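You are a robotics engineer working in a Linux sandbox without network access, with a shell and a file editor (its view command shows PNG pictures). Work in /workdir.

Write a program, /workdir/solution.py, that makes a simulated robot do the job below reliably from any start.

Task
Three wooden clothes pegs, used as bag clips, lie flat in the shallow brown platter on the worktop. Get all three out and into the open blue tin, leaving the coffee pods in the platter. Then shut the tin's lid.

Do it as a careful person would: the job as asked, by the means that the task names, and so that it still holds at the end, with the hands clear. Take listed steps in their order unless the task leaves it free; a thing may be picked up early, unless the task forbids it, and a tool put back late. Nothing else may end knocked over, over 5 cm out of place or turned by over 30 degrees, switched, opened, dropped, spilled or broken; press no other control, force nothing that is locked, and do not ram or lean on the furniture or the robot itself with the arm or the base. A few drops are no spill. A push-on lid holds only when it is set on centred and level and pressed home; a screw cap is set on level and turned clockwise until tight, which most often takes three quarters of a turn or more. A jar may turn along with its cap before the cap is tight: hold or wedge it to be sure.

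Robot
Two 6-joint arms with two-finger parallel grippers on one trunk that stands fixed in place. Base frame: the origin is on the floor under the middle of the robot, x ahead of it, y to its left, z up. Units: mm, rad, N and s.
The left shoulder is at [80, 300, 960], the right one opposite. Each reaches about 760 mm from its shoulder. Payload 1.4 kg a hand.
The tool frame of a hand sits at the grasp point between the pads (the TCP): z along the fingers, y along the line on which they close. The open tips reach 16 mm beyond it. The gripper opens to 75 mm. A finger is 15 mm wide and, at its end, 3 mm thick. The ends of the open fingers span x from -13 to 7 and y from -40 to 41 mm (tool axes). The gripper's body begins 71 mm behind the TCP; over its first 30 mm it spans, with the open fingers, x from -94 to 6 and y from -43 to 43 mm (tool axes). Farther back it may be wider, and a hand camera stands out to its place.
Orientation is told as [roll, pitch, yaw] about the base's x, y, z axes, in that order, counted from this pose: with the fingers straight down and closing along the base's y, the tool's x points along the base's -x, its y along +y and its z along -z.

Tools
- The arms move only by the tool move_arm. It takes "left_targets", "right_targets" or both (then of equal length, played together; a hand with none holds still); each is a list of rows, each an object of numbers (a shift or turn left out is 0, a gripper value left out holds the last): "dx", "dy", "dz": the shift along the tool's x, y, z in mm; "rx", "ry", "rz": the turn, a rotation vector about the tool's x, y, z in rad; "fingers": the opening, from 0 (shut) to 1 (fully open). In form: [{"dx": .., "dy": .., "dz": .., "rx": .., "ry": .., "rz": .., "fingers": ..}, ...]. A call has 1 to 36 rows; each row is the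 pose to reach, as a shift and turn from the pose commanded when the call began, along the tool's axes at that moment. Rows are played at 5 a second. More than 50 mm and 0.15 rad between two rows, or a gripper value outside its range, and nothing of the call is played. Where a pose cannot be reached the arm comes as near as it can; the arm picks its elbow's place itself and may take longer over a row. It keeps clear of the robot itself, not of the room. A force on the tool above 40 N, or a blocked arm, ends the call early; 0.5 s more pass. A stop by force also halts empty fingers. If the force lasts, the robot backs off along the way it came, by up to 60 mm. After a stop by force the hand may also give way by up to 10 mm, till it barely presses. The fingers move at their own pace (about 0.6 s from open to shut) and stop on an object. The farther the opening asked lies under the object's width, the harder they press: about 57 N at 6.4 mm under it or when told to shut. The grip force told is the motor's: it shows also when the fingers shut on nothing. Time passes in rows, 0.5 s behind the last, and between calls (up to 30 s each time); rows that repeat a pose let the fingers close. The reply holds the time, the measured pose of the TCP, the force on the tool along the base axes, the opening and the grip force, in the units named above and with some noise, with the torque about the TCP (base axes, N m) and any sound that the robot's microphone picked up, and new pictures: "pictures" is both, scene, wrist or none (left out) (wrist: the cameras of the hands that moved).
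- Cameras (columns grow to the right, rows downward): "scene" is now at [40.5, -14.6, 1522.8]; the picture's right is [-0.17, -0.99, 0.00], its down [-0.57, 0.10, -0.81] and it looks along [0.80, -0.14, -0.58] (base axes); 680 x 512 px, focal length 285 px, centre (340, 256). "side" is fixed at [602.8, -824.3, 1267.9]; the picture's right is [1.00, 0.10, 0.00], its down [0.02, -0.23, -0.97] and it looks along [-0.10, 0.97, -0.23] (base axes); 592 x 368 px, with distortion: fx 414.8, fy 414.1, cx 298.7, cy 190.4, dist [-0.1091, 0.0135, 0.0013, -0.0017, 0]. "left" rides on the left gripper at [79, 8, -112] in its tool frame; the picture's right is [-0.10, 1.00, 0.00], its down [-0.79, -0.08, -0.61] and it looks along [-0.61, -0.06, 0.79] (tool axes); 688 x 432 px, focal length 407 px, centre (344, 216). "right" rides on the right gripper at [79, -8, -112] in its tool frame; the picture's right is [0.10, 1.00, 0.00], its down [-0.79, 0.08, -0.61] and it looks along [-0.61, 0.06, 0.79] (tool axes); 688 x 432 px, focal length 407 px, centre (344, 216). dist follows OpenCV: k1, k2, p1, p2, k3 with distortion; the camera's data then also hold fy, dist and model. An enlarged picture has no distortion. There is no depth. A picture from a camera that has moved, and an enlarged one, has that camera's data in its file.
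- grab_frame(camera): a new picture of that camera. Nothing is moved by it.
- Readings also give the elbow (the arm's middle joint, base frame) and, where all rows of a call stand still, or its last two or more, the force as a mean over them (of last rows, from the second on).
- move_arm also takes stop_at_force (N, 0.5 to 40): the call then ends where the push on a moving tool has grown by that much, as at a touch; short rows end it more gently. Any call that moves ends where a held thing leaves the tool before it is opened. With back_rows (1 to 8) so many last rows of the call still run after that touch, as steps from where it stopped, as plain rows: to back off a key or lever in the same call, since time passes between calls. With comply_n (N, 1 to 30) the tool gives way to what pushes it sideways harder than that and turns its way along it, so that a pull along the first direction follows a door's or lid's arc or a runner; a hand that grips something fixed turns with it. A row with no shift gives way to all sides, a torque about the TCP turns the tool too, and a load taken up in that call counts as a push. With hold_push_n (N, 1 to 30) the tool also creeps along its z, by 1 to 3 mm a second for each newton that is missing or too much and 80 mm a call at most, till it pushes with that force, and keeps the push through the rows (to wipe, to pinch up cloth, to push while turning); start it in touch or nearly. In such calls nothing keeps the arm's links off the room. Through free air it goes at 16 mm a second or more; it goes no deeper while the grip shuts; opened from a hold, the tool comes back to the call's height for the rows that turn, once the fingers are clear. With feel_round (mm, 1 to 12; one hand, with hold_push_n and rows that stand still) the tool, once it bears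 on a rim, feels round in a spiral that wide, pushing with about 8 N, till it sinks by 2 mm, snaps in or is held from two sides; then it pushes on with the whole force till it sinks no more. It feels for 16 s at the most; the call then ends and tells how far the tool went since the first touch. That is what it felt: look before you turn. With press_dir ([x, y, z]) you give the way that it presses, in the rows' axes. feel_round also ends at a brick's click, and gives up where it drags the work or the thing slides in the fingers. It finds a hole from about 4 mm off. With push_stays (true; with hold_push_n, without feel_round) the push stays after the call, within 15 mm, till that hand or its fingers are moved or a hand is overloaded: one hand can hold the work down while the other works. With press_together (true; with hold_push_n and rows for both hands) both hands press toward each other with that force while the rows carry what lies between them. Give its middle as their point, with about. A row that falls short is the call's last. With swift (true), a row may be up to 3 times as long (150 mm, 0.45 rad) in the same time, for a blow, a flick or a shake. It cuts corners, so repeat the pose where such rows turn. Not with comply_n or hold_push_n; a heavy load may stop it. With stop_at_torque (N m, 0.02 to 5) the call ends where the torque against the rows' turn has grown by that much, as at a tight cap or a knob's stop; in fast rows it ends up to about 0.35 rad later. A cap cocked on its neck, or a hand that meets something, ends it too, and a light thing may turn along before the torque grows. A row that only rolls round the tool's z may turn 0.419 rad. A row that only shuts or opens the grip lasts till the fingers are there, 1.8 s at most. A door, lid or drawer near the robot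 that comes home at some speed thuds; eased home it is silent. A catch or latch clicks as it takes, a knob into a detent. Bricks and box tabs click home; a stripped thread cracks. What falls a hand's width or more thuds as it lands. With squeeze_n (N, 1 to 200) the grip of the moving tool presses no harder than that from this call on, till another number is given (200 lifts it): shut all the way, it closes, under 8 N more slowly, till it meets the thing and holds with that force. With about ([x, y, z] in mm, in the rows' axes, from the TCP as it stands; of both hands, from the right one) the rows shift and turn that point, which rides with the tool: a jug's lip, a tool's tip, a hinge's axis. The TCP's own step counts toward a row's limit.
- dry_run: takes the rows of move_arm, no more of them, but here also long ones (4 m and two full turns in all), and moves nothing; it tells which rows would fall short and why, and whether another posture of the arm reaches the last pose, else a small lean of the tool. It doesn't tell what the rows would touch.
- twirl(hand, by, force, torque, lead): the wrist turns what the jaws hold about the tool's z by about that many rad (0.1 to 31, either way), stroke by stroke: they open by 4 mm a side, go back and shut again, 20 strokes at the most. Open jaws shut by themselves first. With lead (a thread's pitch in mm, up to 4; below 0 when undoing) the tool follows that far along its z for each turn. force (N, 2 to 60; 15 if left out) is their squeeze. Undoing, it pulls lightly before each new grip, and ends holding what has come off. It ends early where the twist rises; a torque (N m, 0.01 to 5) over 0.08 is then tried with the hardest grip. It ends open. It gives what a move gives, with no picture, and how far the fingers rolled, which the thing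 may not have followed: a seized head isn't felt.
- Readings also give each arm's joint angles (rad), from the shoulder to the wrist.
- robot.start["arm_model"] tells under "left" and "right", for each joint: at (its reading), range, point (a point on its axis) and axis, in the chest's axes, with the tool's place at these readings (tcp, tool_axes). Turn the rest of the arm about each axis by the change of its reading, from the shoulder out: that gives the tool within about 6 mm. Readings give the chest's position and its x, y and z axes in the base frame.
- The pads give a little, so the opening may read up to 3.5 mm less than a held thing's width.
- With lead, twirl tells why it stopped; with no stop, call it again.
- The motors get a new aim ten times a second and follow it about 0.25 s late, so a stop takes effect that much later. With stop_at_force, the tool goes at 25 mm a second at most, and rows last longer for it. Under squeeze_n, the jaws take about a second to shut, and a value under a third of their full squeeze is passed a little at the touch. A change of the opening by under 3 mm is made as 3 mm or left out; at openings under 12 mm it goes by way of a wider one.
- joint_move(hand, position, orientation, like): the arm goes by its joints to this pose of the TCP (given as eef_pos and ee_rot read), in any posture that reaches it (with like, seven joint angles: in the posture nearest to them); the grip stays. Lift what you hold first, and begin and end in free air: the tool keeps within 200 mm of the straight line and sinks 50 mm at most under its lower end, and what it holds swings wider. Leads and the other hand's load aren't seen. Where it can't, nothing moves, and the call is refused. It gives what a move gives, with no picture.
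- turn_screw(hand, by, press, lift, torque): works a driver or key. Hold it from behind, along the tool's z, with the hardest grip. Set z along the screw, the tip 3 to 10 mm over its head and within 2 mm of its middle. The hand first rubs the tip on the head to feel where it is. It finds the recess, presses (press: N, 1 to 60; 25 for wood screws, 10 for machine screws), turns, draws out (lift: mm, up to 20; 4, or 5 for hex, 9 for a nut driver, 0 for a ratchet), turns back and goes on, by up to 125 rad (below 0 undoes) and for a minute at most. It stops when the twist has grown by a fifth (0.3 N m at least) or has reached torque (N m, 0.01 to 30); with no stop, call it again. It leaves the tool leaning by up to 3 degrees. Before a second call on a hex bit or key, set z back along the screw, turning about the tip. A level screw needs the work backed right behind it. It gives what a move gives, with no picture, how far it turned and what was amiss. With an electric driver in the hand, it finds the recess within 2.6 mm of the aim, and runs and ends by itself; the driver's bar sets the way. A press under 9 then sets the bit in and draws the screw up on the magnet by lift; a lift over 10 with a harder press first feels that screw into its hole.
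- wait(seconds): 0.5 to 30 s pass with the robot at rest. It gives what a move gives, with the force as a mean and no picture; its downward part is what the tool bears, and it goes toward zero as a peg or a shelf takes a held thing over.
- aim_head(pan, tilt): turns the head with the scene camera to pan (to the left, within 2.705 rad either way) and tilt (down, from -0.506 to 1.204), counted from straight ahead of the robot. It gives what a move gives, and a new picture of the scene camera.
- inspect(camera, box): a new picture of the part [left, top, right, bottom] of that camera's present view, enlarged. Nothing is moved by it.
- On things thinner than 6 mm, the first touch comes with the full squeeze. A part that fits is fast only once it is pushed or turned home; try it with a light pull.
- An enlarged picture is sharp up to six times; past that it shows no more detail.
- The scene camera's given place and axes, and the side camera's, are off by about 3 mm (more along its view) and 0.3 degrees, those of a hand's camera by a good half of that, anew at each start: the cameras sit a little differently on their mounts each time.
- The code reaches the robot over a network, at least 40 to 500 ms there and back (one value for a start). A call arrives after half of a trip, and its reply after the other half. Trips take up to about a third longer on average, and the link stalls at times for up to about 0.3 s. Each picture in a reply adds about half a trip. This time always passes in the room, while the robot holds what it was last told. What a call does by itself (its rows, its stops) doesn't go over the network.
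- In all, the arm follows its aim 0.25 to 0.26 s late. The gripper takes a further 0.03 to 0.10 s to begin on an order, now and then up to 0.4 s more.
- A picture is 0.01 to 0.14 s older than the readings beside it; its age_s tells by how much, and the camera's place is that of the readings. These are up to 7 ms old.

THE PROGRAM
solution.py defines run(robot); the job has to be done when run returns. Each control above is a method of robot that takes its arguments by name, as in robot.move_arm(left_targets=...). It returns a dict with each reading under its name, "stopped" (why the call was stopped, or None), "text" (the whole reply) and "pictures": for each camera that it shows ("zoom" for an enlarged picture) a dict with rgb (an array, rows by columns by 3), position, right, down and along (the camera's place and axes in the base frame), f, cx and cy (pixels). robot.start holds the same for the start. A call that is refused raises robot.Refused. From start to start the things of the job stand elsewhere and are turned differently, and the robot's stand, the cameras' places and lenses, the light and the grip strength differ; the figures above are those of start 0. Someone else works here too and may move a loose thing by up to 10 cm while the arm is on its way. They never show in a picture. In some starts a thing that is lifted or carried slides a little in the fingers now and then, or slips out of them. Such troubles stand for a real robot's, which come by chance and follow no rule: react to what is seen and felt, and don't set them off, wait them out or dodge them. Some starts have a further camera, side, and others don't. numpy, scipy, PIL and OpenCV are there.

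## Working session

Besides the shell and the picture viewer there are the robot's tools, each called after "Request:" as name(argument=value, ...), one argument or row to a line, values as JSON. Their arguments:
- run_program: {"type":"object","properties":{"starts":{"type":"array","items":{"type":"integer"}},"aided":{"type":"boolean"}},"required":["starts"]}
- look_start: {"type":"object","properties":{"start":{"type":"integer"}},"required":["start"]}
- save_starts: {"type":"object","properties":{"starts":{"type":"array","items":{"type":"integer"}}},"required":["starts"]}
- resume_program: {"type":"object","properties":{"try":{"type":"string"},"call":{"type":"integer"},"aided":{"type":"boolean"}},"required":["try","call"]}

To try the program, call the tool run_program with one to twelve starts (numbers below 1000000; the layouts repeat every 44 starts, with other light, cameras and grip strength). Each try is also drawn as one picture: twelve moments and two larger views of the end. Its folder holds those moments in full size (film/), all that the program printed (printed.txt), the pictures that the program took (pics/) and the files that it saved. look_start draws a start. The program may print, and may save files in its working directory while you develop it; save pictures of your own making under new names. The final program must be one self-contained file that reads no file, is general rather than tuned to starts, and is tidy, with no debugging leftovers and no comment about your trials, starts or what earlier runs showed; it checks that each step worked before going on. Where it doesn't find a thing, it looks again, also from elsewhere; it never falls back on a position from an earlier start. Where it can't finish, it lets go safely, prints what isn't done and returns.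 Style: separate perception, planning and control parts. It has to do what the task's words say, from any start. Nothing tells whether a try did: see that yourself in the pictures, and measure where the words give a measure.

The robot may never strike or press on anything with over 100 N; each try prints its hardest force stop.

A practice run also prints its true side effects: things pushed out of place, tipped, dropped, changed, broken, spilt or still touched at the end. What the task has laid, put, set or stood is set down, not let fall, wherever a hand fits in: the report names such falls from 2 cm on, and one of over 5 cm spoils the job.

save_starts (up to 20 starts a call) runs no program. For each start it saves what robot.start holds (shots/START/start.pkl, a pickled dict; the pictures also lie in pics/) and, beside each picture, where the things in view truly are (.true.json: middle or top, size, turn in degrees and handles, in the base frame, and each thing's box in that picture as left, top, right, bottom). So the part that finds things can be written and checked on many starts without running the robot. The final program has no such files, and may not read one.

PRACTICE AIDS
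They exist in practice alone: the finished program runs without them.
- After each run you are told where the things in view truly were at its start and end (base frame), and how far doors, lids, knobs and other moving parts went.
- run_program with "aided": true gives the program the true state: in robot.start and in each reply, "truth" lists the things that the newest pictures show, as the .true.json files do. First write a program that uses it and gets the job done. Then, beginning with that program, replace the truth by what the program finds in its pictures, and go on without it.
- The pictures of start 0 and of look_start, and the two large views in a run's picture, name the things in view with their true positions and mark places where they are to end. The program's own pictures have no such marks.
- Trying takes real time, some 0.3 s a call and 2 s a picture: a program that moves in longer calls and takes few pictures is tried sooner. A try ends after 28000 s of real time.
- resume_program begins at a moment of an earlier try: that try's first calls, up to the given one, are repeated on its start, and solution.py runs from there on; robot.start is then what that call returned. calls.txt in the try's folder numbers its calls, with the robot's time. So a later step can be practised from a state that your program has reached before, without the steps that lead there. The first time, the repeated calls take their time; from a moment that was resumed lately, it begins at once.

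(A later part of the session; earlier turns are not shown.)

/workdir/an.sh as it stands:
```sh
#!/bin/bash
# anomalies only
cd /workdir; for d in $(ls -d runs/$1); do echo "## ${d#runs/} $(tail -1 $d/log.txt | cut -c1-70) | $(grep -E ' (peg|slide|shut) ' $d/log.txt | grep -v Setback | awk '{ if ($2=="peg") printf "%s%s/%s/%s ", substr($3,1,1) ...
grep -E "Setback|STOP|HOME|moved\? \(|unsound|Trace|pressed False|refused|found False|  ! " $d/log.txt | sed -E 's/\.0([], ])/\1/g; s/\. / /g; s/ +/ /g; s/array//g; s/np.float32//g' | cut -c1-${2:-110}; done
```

Request:
run_program(
  starts=[89,96,100,104,105,106,107,108,109,111,112,113],
)

```text
start 89: the program ran to its end; ended at 383 s after 388 calls; force stops 0; side effects: none; picture: runs/021_start89/film.png
truly, at the start (base frame, mm): clothes peg middle [605.0, -5.0, 891.0], turned 0.0 degrees; soda tin middle [437.0, 30.0, 937.0], turned -142.0 degrees; clothes peg middle [602.0, -45.0, 891.0], turned 0.0 degrees; clothes peg middle [634.0, -98.0, 891.0], turned 8.0 degrees; soda tin lid middle [475.0, -18.0, 1040.0], turned to 105.0 degrees (shut 0.0, open 105.0); coffee maker switch middle [646.0, 360.0, 898.0], turned to -10.0 degrees (shut -10.0, open 10.0); baking cupboard door middle [425.0, 312.0, 494.0], turned to 0.0 degrees (shut 0.0, open 105.0); sink left door middle [425.0, -378.0, 494.0], turned to 0.0 degrees (shut 0.0, open 105.0); cutlery drawer middle [600.0, -38.0, 728.0], slid to 0.0 (shut 0.0, open 368.0); coffee jug middle [701.0, 412.0, 1010.0], turned 150.0 degrees; platter middle [660.0, -30.0, 899.0], turned 0.0 degrees
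truly, at the end (base frame, mm): clothes peg middle [455.0, 34.0, 911.0], turned 45.0 degrees; soda tin middle [455.0, 42.0, 937.0], turned -137.0 degrees; clothes peg middle [455.0, 31.0, 890.0], turned 44.0 degrees; clothes peg middle [458.0, 38.0, 901.0], turned 44.0 degrees; soda tin lid middle [454.0, 43.0, 1000.0], turned to -0.0 degrees (shut 0.0, open 105.0); coffee maker switch middle [646.0, 360.0, 898.0], turned to -10.0 degrees (shut -10.0, open 10.0)
truly, parts that move: soda tin lid turns from 0 (shut) to 105 (open) degrees: 105 at the start, -0 to 105 on the way, -0 at the end; coffee maker switch turns from -10 (shut) to 10 (open) degrees: -10 at the start, -10 to -10 on the way, -10 at the end; baking cupboard door turns from 0 (shut) to 105 (open) degrees: 0 at the start, 0 to 0 on the way, 0 at the end; sink left door turns from 0 (shut) to 105 (open) degrees: 0 at the start, 0 to 0 on the way, 0 at the end; cutlery drawer slides from 0 (shut) to 368 (open) mm: 0 at the start, 0 to 0 on the way, 0 at the end; pod machine lid turns from 0 (shut) to 100 (open) degrees: -0 at the start, -0 to -0 on the way, -0 at the end; kettle lid turns from 0 (shut) to 82 (open) degrees: -0 at the start, -0 to -0 on the way, -0 at the end

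start 96: the program ran to its end; ended at 746 s after 619 calls; force stops 0; side effects: none; picture: runs/021_start96/film.png
truly, at the start (base frame, mm): clothes peg middle [755.0, 45.0, 891.0], turned 0.0 degrees; soda tin middle [591.0, 23.0, 937.0], turned 71.0 degrees; clothes peg middle [752.0, 5.0, 891.0], turned 0.0 degrees; clothes peg middle [784.0, -48.0, 891.0], turned 8.0 degrees; soda tin lid middle [534.0, 43.0, 1040.0], turned to 105.0 degrees (shut 0.0, open 105.0); coffee maker switch middle [796.0, 410.0, 898.0], turned to -10.0 degrees (shut -10.0, open 10.0); sink left door middle [575.0, -328.0, 494.0], turned to 0.0 degrees (shut 0.0, open 105.0); baking cupboard door middle [575.0, 362.0, 494.0], turned to 0.0 degrees (shut 0.0, open 105.0)
truly, at the end (base frame, mm): clothes peg middle [604.0, 16.0, 889.0], turned 57.0 degrees; soda tin middle [589.0, 20.0, 937.0], turned 73.0 degrees; clothes peg middle [583.0, 16.0, 896.0], turned 90.0 degrees; clothes peg middle [564.0, 31.0, 889.0], turned 75.0 degrees; soda tin lid middle [590.0, 20.0, 1002.0], turned to 2.6 degrees (shut 0.0, open 105.0)
truly, parts that move: soda tin lid turns from 0 (shut) to 105 (open) degrees: 105 at the start, 1.6 to 105 on the way, 2.6 at the end; coffee maker switch turns from -10 (shut) to 10 (open) degrees: -10 at the start, -10 to -10 on the way, -10 at the end; sink left door turns from 0 (shut) to 105 (open) degrees: 0 at the start, 0 to 0 on the way, 0 at the end; baking cupboard door turns from 0 (shut) to 105 (open) degrees: 0 at the start, 0 to 0 on the way, 0 at the end; pod machine lid turns from 0 (shut) to 100 (open) degrees: -0 at the start, -0 to -0 on the way, -0 at the end; cutlery drawer slides from 0 (shut) to 368 (open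) mm: 0 at the start, 0 to 0 on the way, 0 at the end

start 100: the program ran to its end; ended at 419 s after 383 calls; force stops 0; side effects: none; picture: runs/021_start100/film.png
truly, at the start (base frame, mm): clothes peg middle [605.0, -5.0, 891.0], turned 0.0 degrees; soda tin middle [459.0, 224.0, 937.0], turned -4.0 degrees; clothes peg middle [602.0, -45.0, 891.0], turned 0.0 degrees; clothes peg middle [634.0, -98.0, 891.0], turned 8.0 degrees; soda tin lid middle [463.0, 285.0, 1040.0], turned to 105.0 degrees (shut 0.0, open 105.0); coffee maker switch middle [646.0, 360.0, 898.0], turned to -10.0 degrees (shut -10.0, open 10.0); sink left door middle [425.0, -378.0, 494.0], turned to 0.0 degrees (shut 0.0, open 105.0); baking cupboard door middle [425.0, 312.0, 494.0], turned to 0.0 degrees (shut 0.0, open 105.0); cutlery drawer middle [600.0, -38.0, 728.0], slid to 0.0 (shut 0.0, open 368.0); platter middle [660.0, -30.0, 899.0], turned 0.0 degrees; coffee pod middle [671.0, 0.0, 897.0], turned 0.0 degrees
truly, at the end (base frame, mm): clothes peg middle [489.0, 150.0, 889.0], turned 1.0 degrees; soda tin middle [487.0, 152.0, 937.0], turned 3.0 degrees; clothes peg middle [482.0, 164.0, 890.0], turned 1.0 degrees; clothes peg middle [494.0, 125.0, 889.0], turned -4.0 degrees; soda tin lid middle [487.0, 151.0, 1000.0], turned to -0.0 degrees (shut 0.0, open 105.0); coffee maker switch middle [646.0, 360.0, 898.0], turned to -10.0 degrees (shut -10.0, open 10.0)
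truly, parts that move: soda tin lid turns from 0 (shut) to 105 (open) degrees: 105 at the start, -0 to 105 on the way, -0 at the end; coffee maker switch turns from -10 (shut) to 10 (open) degrees: -10 at the start, -10 to -10 on the way, -10 at the end; sink left door turns from 0 (shut) to 105 (open) degrees: 0 at the start, 0 to 0 on the way, 0 at the end; baking cupboard door turns from 0 (shut) to 105 (open) degrees: 0 at the start, 0 to 0 on the way, 0 at the end; cutlery drawer slides from 0 (shut) to 368 (open) mm: 0 at the start, 0 to 0 on the way, 0 at the end; pod machine lid turns from 0 (shut) to 100 (open) degrees: -0 at the start, -0 to -0 on the way, -0 at the end; pod coffee machine cup key slides from 0 (shut) to 3 (open) mm: -0 at the start, -0 to -0 on the way, -0 at the end; kettle lid turns from 0 (shut) to 82 (open) degrees: -0 at the start, -0 to -0 on the way, -0 at the end

start 104: the program ran to its end; ended at 266 s after 259 calls; force stops 0; side effects: soda tin was pushed out of place; soda tin is still touched; picture: runs/021_start104/film.png
truly, at the start (base frame, mm): clothes peg middle [705.0, -105.0, 891.0], turned 0.0 degrees; soda tin middle [532.0, -82.0, 937.0], turned 9.0 degrees; clothes peg middle [702.0, -145.0, 891.0], turned 0.0 degrees; clothes peg middle [734.0, -198.0, 891.0], turned 8.0 degrees; soda tin lid middle [522.0, -22.0, 1040.0], turned to 105.0 degrees (shut 0.0, open 105.0); coffee maker switch middle [746.0, 260.0, 898.0], turned to -10.0 degrees (shut -10.0, open 10.0); cutlery drawer middle [700.0, -138.0, 728.0], slid to 0.0 (shut 0.0, open 368.0); platter middle [760.0, -130.0, 899.0], turned 0.0 degrees; baking cupboard door middle [525.0, 212.0, 494.0], turned to 0.0 degrees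 (shut 0.0, open 105.0); coffee pod middle [771.0, -100.0, 897.0], turned 0.0 degrees; coffee pad middle [800.0, 450.0, 899.0], turned 0.0 degrees; coffee jug middle [801.0, 312.0, 1010.0], turned 150.0 degrees; coffee pod middle [800.0, -150.0, 897.0], turned 0.0 degrees; sink left door middle [525.0, -478.0, 494.0], turned to 0.0 degrees (shut 0.0, open 105.0)
truly, at the end (base frame, mm): clothes peg middle [702.0, -106.0, 891.0], turned 0.0 degrees; soda tin middle [241.0, -422.0, 1043.0], turned -34.0 degrees; clothes peg middle [238.0, -406.0, 993.0], turned -20.0 degrees; clothes peg middle [731.0, -199.0, 891.0], turned 8.0 degrees; soda tin lid middle [288.0, -364.0, 1136.0], turned to 105.0 degrees (shut 0.0, open 105.0)
truly, parts that move: soda tin lid turns from 0 (shut) to 105 (open) degrees: 105 at the start, 105 to 105 on the way, 105 at the end; coffee maker switch turns from -10 (shut) to 10 (open) degrees: -10 at the start, -10 to -10 on the way, -10 at the end; cutlery drawer slides from 0 (shut) to 368 (open) mm: 0 at the start, 0 to 0 on the way, 0 at the end; baking cupboard door turns from 0 (shut) to 105 (open) degrees: 0 at the start, 0 to 0 on the way, 0 at the end; sink left door turns from 0 (shut) to 105 (open) degrees: 0 at the start, 0 to 0 on the way, 0 at the end; pod machine lid turns from 0 (shut) to 100 (open) degrees: -0 at the start, -0 to -0 on the way, -0 at the end; pod coffee machine cup key slides from 0 (shut) to 3 (open) mm: -0 at the start, -0 to -0 on the way, -0 at the end; kettle lid turns from 0 (shut) to 82 (open) degrees: -0 at the start, -0 to -0 on the way, -0 at the end

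start 105: the program ran to its end; ended at 326 s after 226 calls; force stops 0; side effects: none; picture: runs/021_start105/film.png
truly, at the start (base frame, mm): clothes peg middle [705.0, -105.0, 891.0], turned 0.0 degrees; soda tin middle [539.0, 110.0, 937.0], turned 32.0 degrees; clothes peg middle [702.0, -145.0, 891.0], turned 0.0 degrees; clothes peg middle [734.0, -198.0, 891.0], turned 8.0 degrees; soda tin lid middle [507.0, 162.0, 1040.0], turned to 105.0 degrees (shut 0.0, open 105.0); cutlery drawer middle [700.0, -138.0, 728.0], slid to 0.0 (shut 0.0, open 368.0); platter middle [760.0, -130.0, 899.0], turned 0.0 degrees; baking cupboard door middle [525.0, 212.0, 494.0], turned to 0.0 degrees (shut 0.0, open 105.0); coffee pod middle [771.0, -100.0, 897.0], turned 0.0 degrees; coffee pad middle [800.0, 450.0, 899.0], turned 0.0 degrees; coffee jug middle [801.0, 312.0, 1010.0], turned 150.0 degrees; coffee pod middle [800.0, -150.0, 897.0], turned 0.0 degrees; sink left door middle [525.0, -478.0, 494.0], turned to 0.0 degrees (shut 0.0, open 105.0)
truly, at the end (base frame, mm): clothes peg middle [567.0, 143.0, 918.0], turned -68.0 degrees; soda tin middle [541.0, 113.0, 937.0], turned 24.0 degrees; clothes peg middle [535.0, 106.0, 889.0], turned 7.0 degrees; clothes peg middle [526.0, 116.0, 898.0], turned 64.0 degrees; soda tin lid middle [542.0, 112.0, 1000.0], turned to -0.0 degrees (shut 0.0, open 105.0)
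truly, parts that move: soda tin lid turns from 0 (shut) to 105 (open) degrees: 105 at the start, -0 to 105 on the way, -0 at the end; cutlery drawer slides from 0 (shut) to 368 (open) mm: 0 at the start, 0 to 0 on the way, 0 at the end; baking cupboard door turns from 0 (shut) to 105 (open) degrees: 0 at the start, 0 to 0 on the way, 0 at the end; sink left door turns from 0 (shut) to 105 (open) degrees: 0 at the start, 0 to 0 on the way, 0 at the end; pod machine lid turns from 0 (shut) to 100 (open) degrees: -0 at the start, -0 to -0 on the way, -0 at the end; coffee maker switch turns from -10 (shut) to 10 (open) degrees: -10 at the start, -10 to -10 on the way, -10 at the end; pod coffee machine cup key slides from 0 (shut) to 3 (open) mm: -0 at the start, -0 to -0 on the way, -0 at the end; kettle lid turns from 0 (shut) to 82 (open) degrees: -0 at the start, -0 to -0 on the way, -0 at the end

start 106: the program ran to its end; ended at 307 s after 311 calls; force stops 0; side effects: none; picture: runs/021_start106/film.png
truly, at the start (base frame, mm): clothes peg middle [605.0, 95.0, 891.0], turned 0.0 degrees; soda tin middle [440.0, 205.0, 937.0], turned 107.0 degrees; clothes peg middle [602.0, 55.0, 891.0], turned 0.0 degrees; clothes peg middle [634.0, 2.0, 891.0], turned 8.0 degrees; soda tin lid middle [382.0, 187.0, 1040.0], turned to 105.0 degrees (shut 0.0, open 105.0); coffee maker switch middle [646.0, 460.0, 898.0], turned to -10.0 degrees (shut -10.0, open 10.0); sink left door middle [425.0, -278.0, 494.0], turned to 0.0 degrees (shut 0.0, open 105.0); baking cupboard door middle [425.0, 412.0, 494.0], turned to 0.0 degrees (shut 0.0, open 105.0)
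truly, at the end (base frame, mm): clothes peg middle [442.0, 239.0, 901.0], turned 8.0 degrees; soda tin middle [447.0, 206.0, 937.0], turned 105.0 degrees; clothes peg middle [440.0, 196.0, 901.0], turned -68.0 degrees; clothes peg middle [440.0, 211.0, 890.0], turned -76.0 degrees; soda tin lid middle [448.0, 207.0, 1000.0], turned to -0.0 degrees (shut 0.0, open 105.0); coffee maker switch middle [646.0, 460.0, 898.0], turned to -10.0 degrees (shut -10.0, open 10.0)
truly, parts that move: soda tin lid turns from 0 (shut) to 105 (open) degrees: 105 at the start, -0 to 105 on the way, -0 at the end; coffee maker switch turns from -10 (shut) to 10 (open) degrees: -10 at the start, -10 to -10 on the way, -10 at the end; sink left door turns from 0 (shut) to 105 (open) degrees: 0 at the start, 0 to 0 on the way, 0 at the end; baking cupboard door turns from 0 (shut) to 105 (open) degrees: 0 at the start, 0 to 0 on the way, 0 at the end; pod machine lid turns from 0 (shut) to 100 (open) degrees: -0 at the start, -0 to -0 on the way, -0 at the end; cutlery drawer slides from 0 (shut) to 368 (open) mm: 0 at the start, 0 to 0 on the way, 0 at the end; kettle lid turns from 0 (shut) to 82 (open) degrees: -0 at the start, -0 to -0 on the way, -0 at the end; pod coffee machine cup key slides from 0 (shut) to 3 (open) mm: -0 at the start, -0 to -0 on the way, -0 at the end

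start 107: the program ran to its end; ended at 332 s after 356 calls; force stops 0; side effects: none; picture: runs/021_start107/film.png
truly, at the start (base frame, mm): clothes peg middle [605.0, -5.0, 891.0], turned 0.0 degrees; soda tin middle [436.0, 158.0, 937.0], turned -139.0 degrees; clothes peg middle [602.0, -45.0, 891.0], turned 0.0 degrees; clothes peg middle [634.0, -98.0, 891.0], turned 8.0 degrees; soda tin lid middle [476.0, 112.0, 1040.0], turned to 105.0 degrees (shut 0.0, open 105.0); coffee maker switch middle [646.0, 360.0, 898.0], turned to -10.0 degrees (shut -10.0, open 10.0); baking cupboard door middle [425.0, 312.0, 494.0], turned to 0.0 degrees (shut 0.0, open 105.0); sink left door middle [425.0, -378.0, 494.0], turned to 0.0 degrees (shut 0.0, open 105.0); cutlery drawer middle [600.0, -38.0, 728.0], slid to 0.0 (shut 0.0, open 368.0); coffee jug middle [701.0, 412.0, 1010.0], turned 150.0 degrees; platter middle [660.0, -30.0, 899.0], turned 0.0 degrees
truly, at the end (base frame, mm): clothes peg middle [434.0, 165.0, 889.0], turned 41.0 degrees; soda tin middle [437.0, 160.0, 937.0], turned -139.0 degrees; clothes peg middle [451.0, 134.0, 889.0], turned 33.0 degrees; clothes peg middle [444.0, 144.0, 890.0], turned 32.0 degrees; soda tin lid middle [436.0, 162.0, 1000.0], turned to -0.0 degrees (shut 0.0, open 105.0); coffee maker switch middle [646.0, 360.0, 898.0], turned to -10.0 degrees (shut -10.0, open 10.0)
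truly, parts that move: soda tin lid turns from 0 (shut) to 105 (open) degrees: 105 at the start, -0 to 105 on the way, -0 at the end; coffee maker switch turns from -10 (shut) to 10 (open) degrees: -10 at the start, -10 to -10 on the way, -10 at the end; baking cupboard door turns from 0 (shut) to 105 (open) degrees: 0 at the start, 0 to 0 on the way, 0 at the end; sink left door turns from 0 (shut) to 105 (open) degrees: 0 at the start, 0 to 0 on the way, 0 at the end; cutlery drawer slides from 0 (shut) to 368 (open) mm: 0 at the start, 0 to 0 on the way, 0 at the end; pod machine lid turns from 0 (shut) to 100 (open) degrees: -0 at the start, -0 to -0 on the way, -0 at the end; pod coffee machine cup key slides from 0 (shut) to 3 (open) mm: -0 at the start, -0 to -0 on the way, -0 at the end; kettle lid turns from 0 (shut) to 82 (open) degrees: -0 at the start, -0 to -0 on the way, -0 at the end

start 108: the program ran to its end; ended at 385 s after 397 calls; force stops 0; side effects: none; picture: runs/021_start108/film.png
truly, at the start (base frame, mm): clothes peg middle [605.0, -5.0, 891.0], turned 0.0 degrees; soda tin middle [426.0, 102.0, 937.0], turned -151.0 degrees; clothes peg middle [602.0, -45.0, 891.0], turned 0.0 degrees; clothes peg middle [634.0, -98.0, 891.0], turned 8.0 degrees; soda tin lid middle [455.0, 49.0, 1040.0], turned to 105.0 degrees (shut 0.0, open 105.0); coffee maker switch middle [646.0, 360.0, 898.0], turned to -10.0 degrees (shut -10.0, open 10.0); baking cupboard door middle [425.0, 312.0, 494.0], turned to 0.0 degrees (shut 0.0, open 105.0); sink left door middle [425.0, -378.0, 494.0], turned to 0.0 degrees (shut 0.0, open 105.0); cutlery drawer middle [600.0, -38.0, 728.0], slid to 0.0 (shut 0.0, open 368.0);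 coffee jug middle [701.0, 412.0, 1010.0], turned 150.0 degrees; platter middle [660.0, -30.0, 899.0], turned 0.0 degrees
truly, at the end (base frame, mm): clothes peg middle [435.0, 108.0, 889.0], turned 34.0 degrees; soda tin middle [431.0, 108.0, 937.0], turned -152.0 degrees; clothes peg middle [418.0, 134.0, 889.0], turned 33.0 degrees; clothes peg middle [439.0, 108.0, 899.0], turned 26.0 degrees; soda tin lid middle [431.0, 109.0, 1000.0], turned to -0.0 degrees (shut 0.0, open 105.0); coffee maker switch middle [646.0, 360.0, 898.0], turned to -10.0 degrees (shut -10.0, open 10.0)
truly, parts that move: soda tin lid turns from 0 (shut) to 105 (open) degrees: 105 at the start, -0 to 105 on the way, -0 at the end; coffee maker switch turns from -10 (shut) to 10 (open) degrees: -10 at the start, -10 to -10 on the way, -10 at the end; baking cupboard door turns from 0 (shut) to 105 (open) degrees: 0 at the start, 0 to 0 on the way, 0 at the end; sink left door turns from 0 (shut) to 105 (open) degrees: 0 at the start, 0 to 0 on the way, 0 at the end; cutlery drawer slides from 0 (shut) to 368 (open) mm: 0 at the start, 0 to 0 on the way, 0 at the end; pod machine lid turns from 0 (shut) to 100 (open) degrees: -0 at the start, -0 to -0 on the way, -0 at the end; pod coffee machine cup key slides from 0 (shut) to 3 (open) mm: -0 at the start, -0 to -0 on the way, -0 at the end; kettle lid turns from 0 (shut) to 82 (open) degrees: -0 at the start, -0 to -0 on the way, -0 at the end

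start 109: the program ran to its end; ended at 334 s after 333 calls; force stops 0; side effects: none; picture: runs/021_start109/film.png
truly, at the start (base frame, mm): clothes peg middle [605.0, -55.0, 891.0], turned 0.0 degrees; soda tin middle [429.0, 164.0, 937.0], turned 39.0 degrees; clothes peg middle [602.0, -95.0, 891.0], turned 0.0 degrees; clothes peg middle [634.0, -148.0, 891.0], turned 8.0 degrees; soda tin lid middle [391.0, 211.0, 1040.0], turned to 105.0 degrees (shut 0.0, open 105.0); coffee maker switch middle [646.0, 310.0, 898.0], turned to -10.0 degrees (shut -10.0, open 10.0); cutlery drawer middle [600.0, -88.0, 728.0], slid to 0.0 (shut 0.0, open 368.0); platter middle [660.0, -80.0, 899.0], turned 0.0 degrees; baking cupboard door middle [425.0, 262.0, 494.0], turned to 0.0 degrees (shut 0.0, open 105.0); sink left door middle [425.0, -428.0, 494.0], turned to 0.0 degrees (shut 0.0, open 105.0); coffee jug middle [701.0, 362.0, 1010.0], turned 150.0 degrees; coffee pod middle [700.0, -100.0, 897.0], turned 0.0 degrees; coffee pod middle [671.0, -50.0, 897.0], turned 0.0 degrees; coffee pad middle [700.0, 500.0, 899.0], turned 0.0 degrees
truly, at the end (base frame, mm): clothes peg middle [421.0, 161.0, 889.0], turned 42.0 degrees; soda tin middle [429.0, 164.0, 937.0], turned 39.0 degrees; clothes peg middle [453.0, 145.0, 889.0], turned 44.0 degrees; clothes peg middle [411.0, 162.0, 899.0], turned 84.0 degrees; soda tin lid middle [430.0, 163.0, 1000.0], turned to -0.0 degrees (shut 0.0, open 105.0); coffee maker switch middle [646.0, 310.0, 898.0], turned to -10.0 degrees (shut -10.0, open 10.0)
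truly, parts that move: soda tin lid turns from 0 (shut) to 105 (open) degrees: 105 at the start, -0 to 105 on the way, -0 at the end; coffee maker switch turns from -10 (shut) to 10 (open) degrees: -10 at the start, -10 to -10 on the way, -10 at the end; cutlery drawer slides from 0 (shut) to 368 (open) mm: 0 at the start, 0 to 0 on the way, 0 at the end; baking cupboard door turns from 0 (shut) to 105 (open) degrees: 0 at the start, 0 to 0 on the way, 0 at the end; sink left door turns from 0 (shut) to 105 (open) degrees: 0 at the start, 0 to 0 on the way, 0 at the end; pod machine lid turns from 0 (shut) to 100 (open) degrees: -0 at the start, -0 to -0 on the way, -0 at the end; pod coffee machine cup key slides from 0 (shut) to 3 (open) mm: -0 at the start, -0 to -0 on the way, -0 at the end; kettle lid turns from 0 (shut) to 82 (open) degrees: -0 at the start, -0 to -0 on the way, -0 at the end

start 111: the program ran to its end; ended at 307 s after 335 calls; force stops 0; side effects: none; picture: runs/021_start111/film.png
truly, at the start (base frame, mm): clothes peg middle [605.0, -5.0, 891.0], turned 0.0 degrees; soda tin middle [478.0, 200.0, 937.0], turned 124.0 degrees; clothes peg middle [602.0, -45.0, 891.0], turned 0.0 degrees; clothes peg middle [634.0, -98.0, 891.0], turned 8.0 degrees; soda tin lid middle [428.0, 166.0, 1040.0], turned to 105.0 degrees (shut 0.0, open 105.0); coffee maker switch middle [646.0, 360.0, 898.0], turned to -10.0 degrees (shut -10.0, open 10.0); baking cupboard door middle [425.0, 312.0, 494.0], turned to 0.0 degrees (shut 0.0, open 105.0); sink left door middle [425.0, -378.0, 494.0], turned to 0.0 degrees (shut 0.0, open 105.0); cutlery drawer middle [600.0, -38.0, 728.0], slid to 0.0 (shut 0.0, open 368.0);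 coffee jug middle [701.0, 412.0, 1010.0], turned 150.0 degrees; platter middle [660.0, -30.0, 899.0], turned 0.0 degrees
truly, at the end (base frame, mm): clothes peg middle [499.0, 211.0, 889.0], turned -72.0 degrees; soda tin middle [479.0, 200.0, 937.0], turned 125.0 degrees; clothes peg middle [480.0, 207.0, 889.0], turned -59.0 degrees; clothes peg middle [457.0, 188.0, 889.0], turned -43.0 degrees; soda tin lid middle [480.0, 201.0, 1000.0], turned to -0.0 degrees (shut 0.0, open 105.0); coffee maker switch middle [646.0, 360.0, 898.0], turned to -10.0 degrees (shut -10.0, open 10.0)
truly, parts that move: soda tin lid turns from 0 (shut) to 105 (open) degrees: 105 at the start, -0 to 105 on the way, -0 at the end; coffee maker switch turns from -10 (shut) to 10 (open) degrees: -10 at the start, -10 to -10 on the way, -10 at the end; baking cupboard door turns from 0 (shut) to 105 (open) degrees: 0 at the start, 0 to 0 on the way, 0 at the end; sink left door turns from 0 (shut) to 105 (open) degrees: 0 at the start, 0 to 0 on the way, 0 at the end; cutlery drawer slides from 0 (shut) to 368 (open) mm: 0 at the start, 0 to 0 on the way, 0 at the end; pod machine lid turns from 0 (shut) to 100 (open) degrees: -0 at the start, -0 to -0 on the way, -0 at the end; pod coffee machine cup key slides from 0 (shut) to 3 (open) mm: -0 at the start, -0 to -0 on the way, -0 at the end; kettle lid turns from 0 (shut) to 82 (open) degrees: -0 at the start, -0 to -0 on the way, -0 at the end

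start 112: the program ran to its end; ended at 397 s after 349 calls; force stops 0; side effects: none; picture: runs/021_start112/film.png
truly, at the start (base frame, mm): clothes peg middle [605.0, 95.0, 891.0], turned 0.0 degrees; soda tin middle [422.0, 72.0, 937.0], turned 17.0 degrees; clothes peg middle [602.0, 55.0, 891.0], turned 0.0 degrees; clothes peg middle [634.0, 2.0, 891.0], turned 8.0 degrees; soda tin lid middle [404.0, 130.0, 1040.0], turned to 105.0 degrees (shut 0.0, open 105.0); coffee maker switch middle [646.0, 460.0, 898.0], turned to -10.0 degrees (shut -10.0, open 10.0); sink left door middle [425.0, -278.0, 494.0], turned to 0.0 degrees (shut 0.0, open 105.0); cutlery drawer middle [600.0, 62.0, 728.0], slid to 0.0 (shut 0.0, open 368.0); coffee pod middle [671.0, 100.0, 897.0], turned 0.0 degrees; platter middle [660.0, 70.0, 899.0], turned 0.0 degrees; baking cupboard door middle [425.0, 412.0, 494.0], turned to 0.0 degrees (shut 0.0, open 105.0)
truly, at the end (base frame, mm): clothes peg middle [446.0, 61.0, 890.0], turned 26.0 degrees; soda tin middle [436.0, 74.0, 937.0], turned 17.0 degrees; clothes peg middle [431.0, 75.0, 889.0], turned 20.0 degrees; clothes peg middle [428.0, 96.0, 889.0], turned 29.0 degrees; soda tin lid middle [436.0, 73.0, 1000.0], turned to -0.0 degrees (shut 0.0, open 105.0); coffee maker switch middle [646.0, 460.0, 898.0], turned to -10.0 degrees (shut -10.0, open 10.0)
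truly, parts that move: soda tin lid turns from 0 (shut) to 105 (open) degrees: 105 at the start, -0 to 105 on the way, -0 at the end; coffee maker switch turns from -10 (shut) to 10 (open) degrees: -10 at the start, -10 to -10 on the way, -10 at the end; sink left door turns from 0 (shut) to 105 (open) degrees: 0 at the start, 0 to 0 on the way, 0 at the end; cutlery drawer slides from 0 (shut) to 368 (open) mm: 0 at the start, 0 to 0 on the way, 0 at the end; baking cupboard door turns from 0 (shut) to 105 (open) degrees: 0 at the start, 0 to 0 on the way, 0 at the end; pod machine lid turns from 0 (shut) to 100 (open) degrees: -0 at the start, -0 to -0 on the way, -0 at the end; kettle lid turns from 0 (shut) to 82 (open) degrees: -0 at the start, -0 to -0 on the way, -0 at the end; pod coffee machine cup key slides from 0 (shut) to 3 (open) mm: -0 at the start, -0 to -0 on the way, -0 at the end

start 113: the program ran to its end; ended at 456 s after 363 calls; force stops 0; side effects: none; picture: runs/021_start113/film.png
truly, at the start (base frame, mm): clothes peg middle [605.0, -5.0, 891.0], turned 0.0 degrees; soda tin middle [451.0, 208.0, 937.0], turned -97.0 degrees; clothes peg middle [602.0, -45.0, 891.0], turned 0.0 degrees; clothes peg middle [634.0, -98.0, 891.0], turned 8.0 degrees; soda tin lid middle [511.0, 201.0, 1040.0], turned to 105.0 degrees (shut 0.0, open 105.0); coffee maker switch middle [646.0, 360.0, 898.0], turned to -10.0 degrees (shut -10.0, open 10.0); baking cupboard door middle [425.0, 312.0, 494.0], turned to 0.0 degrees (shut 0.0, open 105.0); sink left door middle [425.0, -378.0, 494.0], turned to 0.0 degrees (shut 0.0, open 105.0); cutlery drawer middle [600.0, -38.0, 728.0], slid to 0.0 (shut 0.0, open 368.0);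 coffee jug middle [701.0, 412.0, 1010.0], turned 150.0 degrees; platter middle [660.0, -30.0, 899.0], turned 0.0 degrees
truly, at the end (base frame, mm): clothes peg middle [450.0, 208.0, 890.0], turned -96.0 degrees; soda tin middle [451.0, 205.0, 937.0], turned -98.0 degrees; clothes peg middle [473.0, 204.0, 889.0], turned -88.0 degrees; clothes peg middle [470.0, 199.0, 899.0], turned -95.0 degrees; soda tin lid middle [449.0, 205.0, 1000.0], turned to -0.0 degrees (shut 0.0, open 105.0); coffee maker switch middle [646.0, 360.0, 898.0], turned to -10.0 degrees (shut -10.0, open 10.0)
truly, parts that move: soda tin lid turns from 0 (shut) to 105 (open) degrees: 105 at the start, -0 to 105 on the way, -0 at the end; coffee maker switch turns from -10 (shut) to 10 (open) degrees: -10 at the start, -10 to -10 on the way, -10 at the end; baking cupboard door turns from 0 (shut) to 105 (open) degrees: 0 at the start, 0 to 0 on the way, 0 at the end; sink left door turns from 0 (shut) to 105 (open) degrees: 0 at the start, 0 to 0 on the way, 0 at the end; cutlery drawer slides from 0 (shut) to 368 (open) mm: 0 at the start, 0 to 0 on the way, 0 at the end; pod machine lid turns from 0 (shut) to 100 (open) degrees: -0 at the start, -0 to -0 on the way, -0 at the end; pod coffee machine cup key slides from 0 (shut) to 3 (open) mm: -0 at the start, -0 to -0 on the way, -0 at the end; kettle lid turns from 0 (shut) to 82 (open) degrees: -0 at the start, -0 to -0 on the way, -0 at the end
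```

```bash
cd /workdir && ./an.sh '021_*'
```

```text
## 021_start100 The pegs are in the tin and its lid is shut. | l1/54/27 l0/73/31 l1/88/31 l59/60/29 Ll1 
27 moved? (([ 31.4, -56.6]), 8, 105) [3300, 0, 6249]
27 HOME tin [491.7 162.2]
27 Setback: the tin has been moved
31 moved? (([ -4.6, -13.6]), 0, 105) [398, 0, 2368]
31 Setback: the tin has been moved
## 021_start104 Not done: 2 peg(s) still lie outside the tin; the lid is not shut | r3/115/35 
103 moved? (([ 68 , -53.7]), 27, 105) [2654, 478, 10541]
103 HOME tin [ 603.8 -138 ]
103 Setback: the tin has been moved
113 Setback: the tin or the platter is not to be seen
119 Setback: the tin or the platter is not to be seen
126 Setback: the tin or the platter is not to be seen
132 Setback: the tin or the platter is not to be seen
138 Setback: the tin or the platter is not to be seen
144 Setback: the tin or the platter is not to be seen
150 Setback: the tin or the platter is not to be seen
156 Setback: the tin or the platter is not to be seen
162 Setback: the tin or the platter is not to be seen
168 Setback: the tin or the platter is not to be seen
174 Setback: the tin or the platter is not to be seen
181 Setback: the tin or the platter is not to be seen
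187 Setback: the tin or the platter is not to be seen
193 Setback: the tin or the platter is not to be seen
199 Setback: the tin or the platter is not to be seen
205 Setback: the tin or the platter is not to be seen
211 Setback: the tin or the platter is not to be seen
217 Setback: the tin or the platter is not to be seen
223 Setback: the tin or the platter is not to be seen
229 Setback: the tin or the platter is not to be seen
236 Setback: the tin or the platter is not to be seen
242 Setback: the tin or the platter is not to be seen
248 Setback: the tin or the platter is not to be seen
254 Setback: the tin or the platter is not to be seen
260 Setback: the tin or the platter is not to be seen
266 Setback: the tin or the platter is not to be seen
## 021_start105 The pegs are in the tin and its lid is shut. | r2/394/100 r4/399/102 r6/401/106 Ll11 
## 021_start106 The pegs are in the tin and its lid is shut. | l6/56/28 l20/63/29 r11/442/110 Ll1 
## 021_start107 The pegs are in the tin and its lid is shut. | l1/70/30 l0/80/34 l42/61/30 Ll28 
## 021_start108 The pegs are in the tin and its lid is shut. | r1/211/38 r7/220/38 r97/220/37 r1/224/38 Lr27 
43 Setback: the fingers did not get the peg
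374 ! 387 right hand out of reach, approached as far as the arm can: row 1 (row 1: the arm can't take that pos
375 ! 388 right hand out of reach, approached as far as the arm can: row 1 (row 1: the arm can't take that pos
## 021_start109 The pegs are in the tin and its lid is shut. | l1/61/28 l15/66/29 r1/240/71 Ll1 
## 021_start111 The pegs are in the tin and its lid is shut. | l1/59/28 l0/64/28 l153/63/29 Ll1 
## 021_start112 The pegs are in the tin and its lid is shut. | r4/115/34 r7/192/39 l248/124/30 Ll1 
## 021_start113 The pegs are in the tin and its lid is shut. | l2/150/40 l0/168/40 l81/173/41 l7/112/37 Ll51 
270 STOP 211 stopped in row 1 (left hand): the held thing left the tool; the commanded pose is now the measure
271 Setback: the fingers did not get the peg
## 021_start89 The pegs are in the tin and its lid is shut. | r26/162/35 r2/219/38 r175/153/32 Lr16 
248 ! 251 right hand out of reach, approached as far as the arm can: row 2 (row 2: the arm is stretched; short
372 ! 378 right hand out of reach, approached as far as the arm can: row 1 (row 1: joint 4 at its end (1 is at
373 ! 379 right hand out of reach, approached as far as the arm can: row 1 (row 1: joint 4 at its end (1 is at
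## 021_start96 Not done: the lid is not shut | St Sp r13/241/66 r5/287/67 r13/394/96 Sp St Ll58 Ll60 Ll60 Ll60 
566 STOP 471 stopped in row 3 (left hand): the arm was blocked (hand on something outside); the commanded pose
566 pressed False [16.8 -6.3 12.5] pitch 0.84 12 [[84 3 -2 12 5 -3 -6 18 1.]]
569 ! 474 left hand out of reach, approached as far as the arm can: row 1 (row 1: the arm is stretched; short 
622 STOP 516 stopped in row 3 (left hand): the arm was blocked (hand on something outside); the commanded pose
622 pressed False [11.5 -4.9 4.7] pitch 0.82 12 [[84 3 -0 10 3 -1 -5 16 1.]]
676 STOP 560 stopped in row 3 (left hand): the arm was blocked (hand on something outside); the commanded pose
676 pressed False [11 -4.9 5.1] pitch 0.82 12 [[84 -1 -1 11 2 -1 -5 16 1.]]
678 ! 563 left hand out of reach, approached as far as the arm can: row 1 (row 1: the arm is stretched; short 
732 STOP 606 stopped in row 3 (left hand): the arm was blocked (hand on something outside); the commanded pose
732 pressed False [14.5 -6.2 7.4] pitch 0.81 13 [[91 -3 2 10 3 -1 -6 17 1.]]
734 ! 609 left hand out of reach, approached as far as the arm can: row 1 (row 1: the arm is stretched; short 
```

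```bash
cd /workdir && cat f.sh; cat runs/021_start104/log.txt | cut -c1-170 | head -70
```

```text
#!/bin/bash
# f.sh run-glob exclude-pattern
cd /workdir; for d in $(ls -d runs/$1); do echo "## $d"; grep -vE "${2:-^\$}" $d/log.txt | sed -E 's/\.0([], ])/\1/g; s/\. / /g; s/\.\]/]/g; s/ +/ /g; s/array//g; s/\[ /[/g; s/ \]/]/g' | cut -c1-${3:-150}; done
8    found True [0.91, 0.48]
8 lookout left [687.8 -95.2 895.1] True 26 [ 579.6    5.3 1153.7    1.     0.     1.7]
17   sight platter [ 6. -0. -2.] [ 3.2 -2.1 -0.4] 0.55 [2982, 2985]
17    found True [0.79, 0.65, 0.63]
28 scene [535.8 -84.3] 98 105 [ 764.6 -132.6] [[739.0, -202.0], [708.0, -148.0], [710.0, -107.0]] 4 stowed 0
28 peg right [ 708.2 -147.9  891. ] -1 3 115 35
37   sight platter [-5. -7.  7.] [-2.  -2.1  2.9] 0.3 [3482, 3457]
37   confirm 0.67 [ 0.2 -0.   0. ] 0.56
37   refit [ 0.2 -0.   0. ] 0 True 15 [-3.4  0.1  0.9  0.  23.1  0.9]
46    tracked 5 [3 3 8] [3 3 6] [ 1. -1. -9.]
55   touch True [2.9 0.4 0.7]
57   grip 11.5
61    tracked 5 [ 6  2 15] [ 6  2 12] [1. 2. 9.]
61   viewpoint True 1 [-23.4 -28.8  -0.2   0.    0.   -0. ]
68   sight tin [ 1. -7.  8.] [-1.8 -3.3  2.2] 0.95 [47069, 47073]
68   release True 107 drop 33
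87    tracked 20 [1 2 5] [1 2 3] [ 1. -3. -4.]
87   deep [ 1.2 -0.4  1.3] 11.5
98    tracked 11 [ 2  3 12] [2 2 8] [ 1.  3. 12.]
102    tracked 5 [1 2 9] [1 1 9] [ 3. -0. 15.]
103   moved? (array([ 68. , -53.7]), 27, 105) [2654, 478, 10541]
103   HOME tin [ 603.8 -138. ]
103 Setback: the tin has been moved
113 Setback: the tin or the platter is not to be seen
119 Setback: the tin or the platter is not to be seen
126 Setback: the tin or the platter is not to be seen
132 Setback: the tin or the platter is not to be seen
138 Setback: the tin or the platter is not to be seen
144 Setback: the tin or the platter is not to be seen
150 Setback: the tin or the platter is not to be seen
156 Setback: the tin or the platter is not to be seen
162 Setback: the tin or the platter is not to be seen
168 Setback: the tin or the platter is not to be seen
174 Setback: the tin or the platter is not to be seen
181 Setback: the tin or the platter is not to be seen
187 Setback: the tin or the platter is not to be seen
193 Setback: the tin or the platter is not to be seen
199 Setback: the tin or the platter is not to be seen
205 Setback: the tin or the platter is not to be seen
211 Setback: the tin or the platter is not to be seen
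217 Setback: the tin or the platter is not to be seen
223 Setback: the tin or the platter is not to be seen
229 Setback: the tin or the platter is not to be seen
236 Setback: the tin or the platter is not to be seen
242 Setback: the tin or the platter is not to be seen
248 Setback: the tin or the platter is not to be seen
254 Setback: the tin or the platter is not to be seen
260 Setback: the tin or the platter is not to be seen
266 Setback: the tin or the platter is not to be seen
Not done: 2 peg(s) still lie outside the tin; the lid is not shut
```

View /workdir/runs/021_start104/film.png

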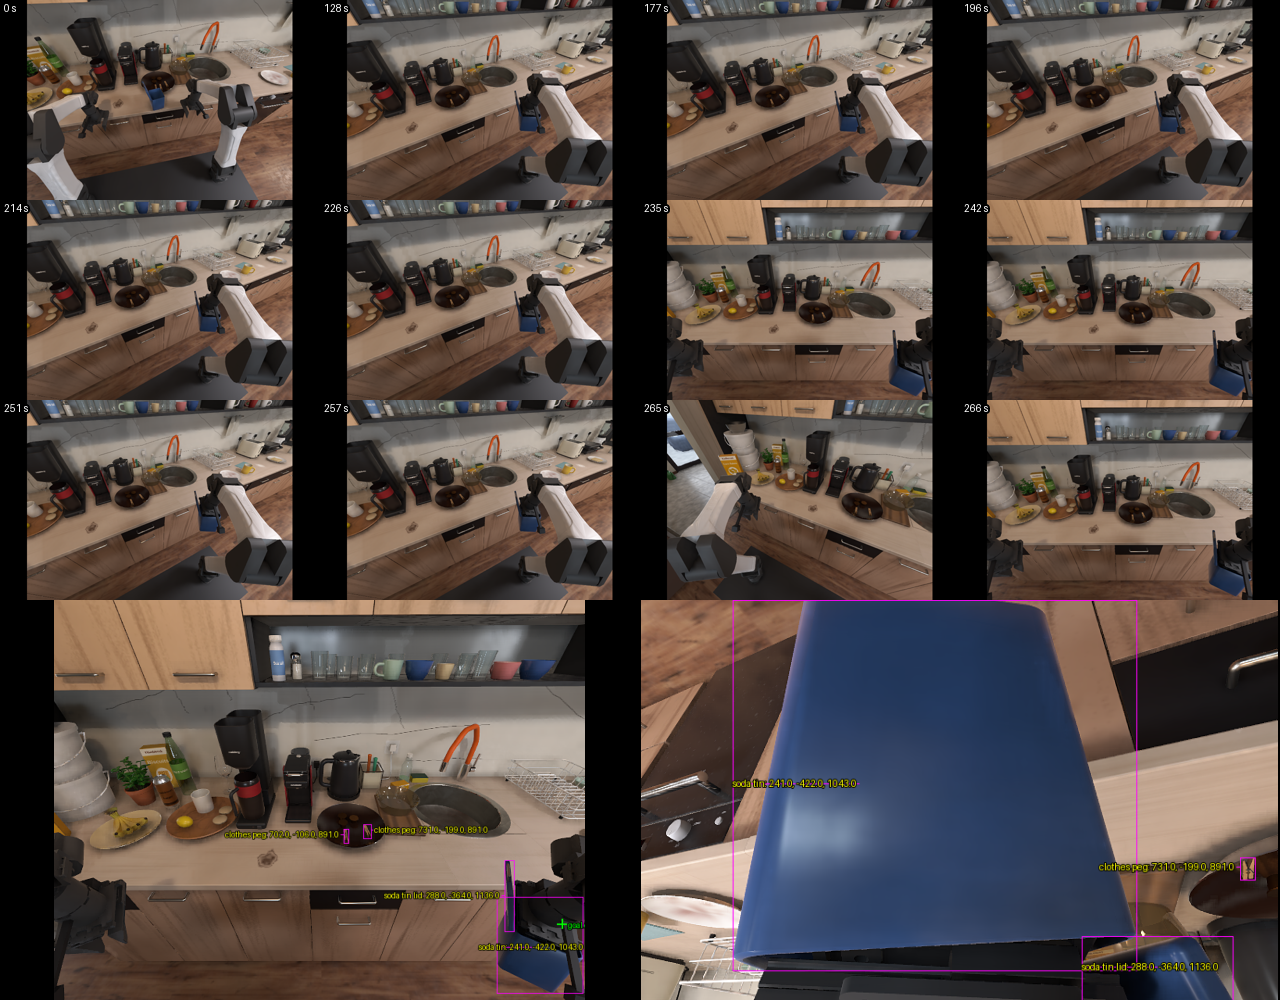

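```bash
cd /workdir && cat pv.py | head -30; python3 pv.py 021_start104 | head -30; grep -n "" runs/021_start104/calls.txt | sed -n 40,100p | cut -c1-150
```

```text
import sys,pickle,cv2,numpy as np,glob
# pv.py run [indices]  -> list or montage
d=sorted(glob.glob(f'runs/*{sys.argv[1]}'))[-1]; P=pickle.load(open(d+'/pics.pkl','rb'))
if len(sys.argv)==2: print(d,' '.join(f"{i}:{p['cam'][0]}{p['t']:.0f}" for i,p in enumerate(P))); sys.exit()
ims=[]
for i in map(int,sys.argv[2:]):
    im=cv2.imdecode(P[i]['rgb'],1)[...,::-1]; im=cv2.resize(im,(560,int(560*im.shape[0]/im.shape[1]))); c=np.zeros((420,560,3),np.uint8); c[:im.shape[0]]=im[:420]
    cv2.putText(c,f"{i} {P[i]['cam']} {P[i]['t']:.0f}s",(5,18),0,0.6,(0,255,255),2); ims.append(c)
n=min(3,len(ims)) if len(ims)!=4 else 2
while len(ims)%n: ims.append(np.zeros_like(ims[0]))
cv2.imwrite('pics/m.png',np.vstack([np.hstack(ims[i:i+n]) for i in range(0,len(ims),n)]))
runs/021_start104 0:s8 1:z8 2:z8 3:l8 4:r8 5:z15 6:z16 7:z17 8:l17 9:z23 10:z34 11:z35 12:z36 13:z37 14:r37 15:z62 16:z64 17:z65 18:z66 19:z67 20:z68 21:r68 22:z70 23:z71 24:z87 25:z103 26:s108 27:z108 28:s110 29:z110 30:s112 31:s113 32:s115 33:z115 34:s116 35:z116 36:s118 37:s119 38:s121 39:z121 40:s122 41:z122 42:s124 43:s126 44:s127 45:z127 46:s128 47:z128 48:s130 49:s132 50:s133 51:z133 52:s134 53:z134 54:s136 55:s138 56:s139 57:z139 58:s141 59:z141 60:s142 61:s144 62:s145 63:z145 64:s147 65:z147 66:s149 67:s150 68:s151 69:z151 70:s153 71:z153 72:s155 73:s156 74:s158 75:z158 76:s159 77:z159 78:s161 79:s162 80:s164 81:z164 82:s165 83:z165 84:s167 85:s168 86:s170 87:z170 88:s171 89:z171 90:s173 91:s174 92:s176 93:z176 94:s177 95:z177 96:s179 97:s181 98:s182 99:z182 100:s183 101:z183 102:s185 103:s187 104:s188 105:z188 106:s190 107:z190 108:s191 109:s193 110:s194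 111:z194 112:s196 113:z196 114:s197 115:s199 116:s200 117:z200 118:s202 119:z202 120:s204 121:s205 122:s206 123:z206 124:s208 125:z208 126:s210 127:s211 128:s212 129:z212 130:s214 131:z214 132:s216 133:s217 134:s218 135:z218 136:s220 137:z220 138:s222 139:s223 140:s224 141:z224 142:s226 143:z226 144:s228 145:s229 146:s231 147:z231 148:s232 149:z232 150:s234 151:s236 152:s237 153:z237 154:s238 155:z238 156:s240 157:s242 158:s243 159:z243 160:s244 161:z244 162:s246 163:s248 164:s249 165:z249 166:s250 167:z250 168:s252 169:s254 170:s255 171:z255 172:s257 173:z257 174:s258 175:s260 176:s261 177:z261 178:s263 179:z263 180:s264 181:s266
40:40 57.1 s move_arm
41:41 57.8 s move_arm
42:42 58.6 s move_arm
43:43 59.5 s move_arm
44:44 60.3 s move_arm
45:45 61.0 s move_arm
46:46 62.5 s move_arm
47:47 62.6 s inspect
48:48 63.9 s move_arm
49:49 63.9 s inspect
50:50 64.9 s move_arm
51:51 65.0 s inspect
52:52 66.1 s move_arm
53:53 66.1 s inspect
54:54 67.1 s move_arm
55:55 67.2 s inspect
56:56 68.0 s move_arm
57:57 68.0 s inspect
58:58 68.1 s grab_frame
59:59 70.0 s move_arm
60:60 70.1 s inspect
61:61 70.9 s move_arm
62:62 71.0 s inspect
63:63 71.8 s move_arm
64:64 72.7 s move_arm
65:65 73.6 s move_arm
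66:66 74.6 s move_arm
67:67 75.3 s move_arm
68:68 76.2 s move_arm
69:69 76.9 s move_arm
70:70 77.7 s move_arm
71:71 78.6 s move_arm
72:72 79.5 s move_arm
73:73 80.5 s move_arm
74:74 81.2 s move_arm
75:75 82.0 s move_arm
76:76 82.7 s move_arm
77:77 83.5 s move_arm
78:78 84.2 s move_arm
79:79 85.1 s move_arm
80:80 85.8 s move_arm
81:81 86.6 s move_arm
82:82 87.3 s move_arm
83:83 87.4 s inspect
84:84 89.0 s move_arm
85:85 89.7 s move_arm
86:86 90.5 s move_arm
87:87 91.2 s move_arm
88:88 92.0 s move_arm
89:89 92.7 s move_arm
90:90 93.6 s move_arm
91:91 94.3 s move_arm
92:92 95.4 s move_arm
93:93 96.1 s move_arm
94:94 97.1 s move_arm
95:95 97.8 s move_arm
96:96 98.8 s move_arm
97:97 99.5 s move_arm
98:98 100.5 s move_arm
99:99 101.2 s move_arm
100:100 102.0 s move_arm
```

```bash
cd /workdir && python3 pv.py 021_start104 21 23 24 25 26 27
```

```text
(no output)
```

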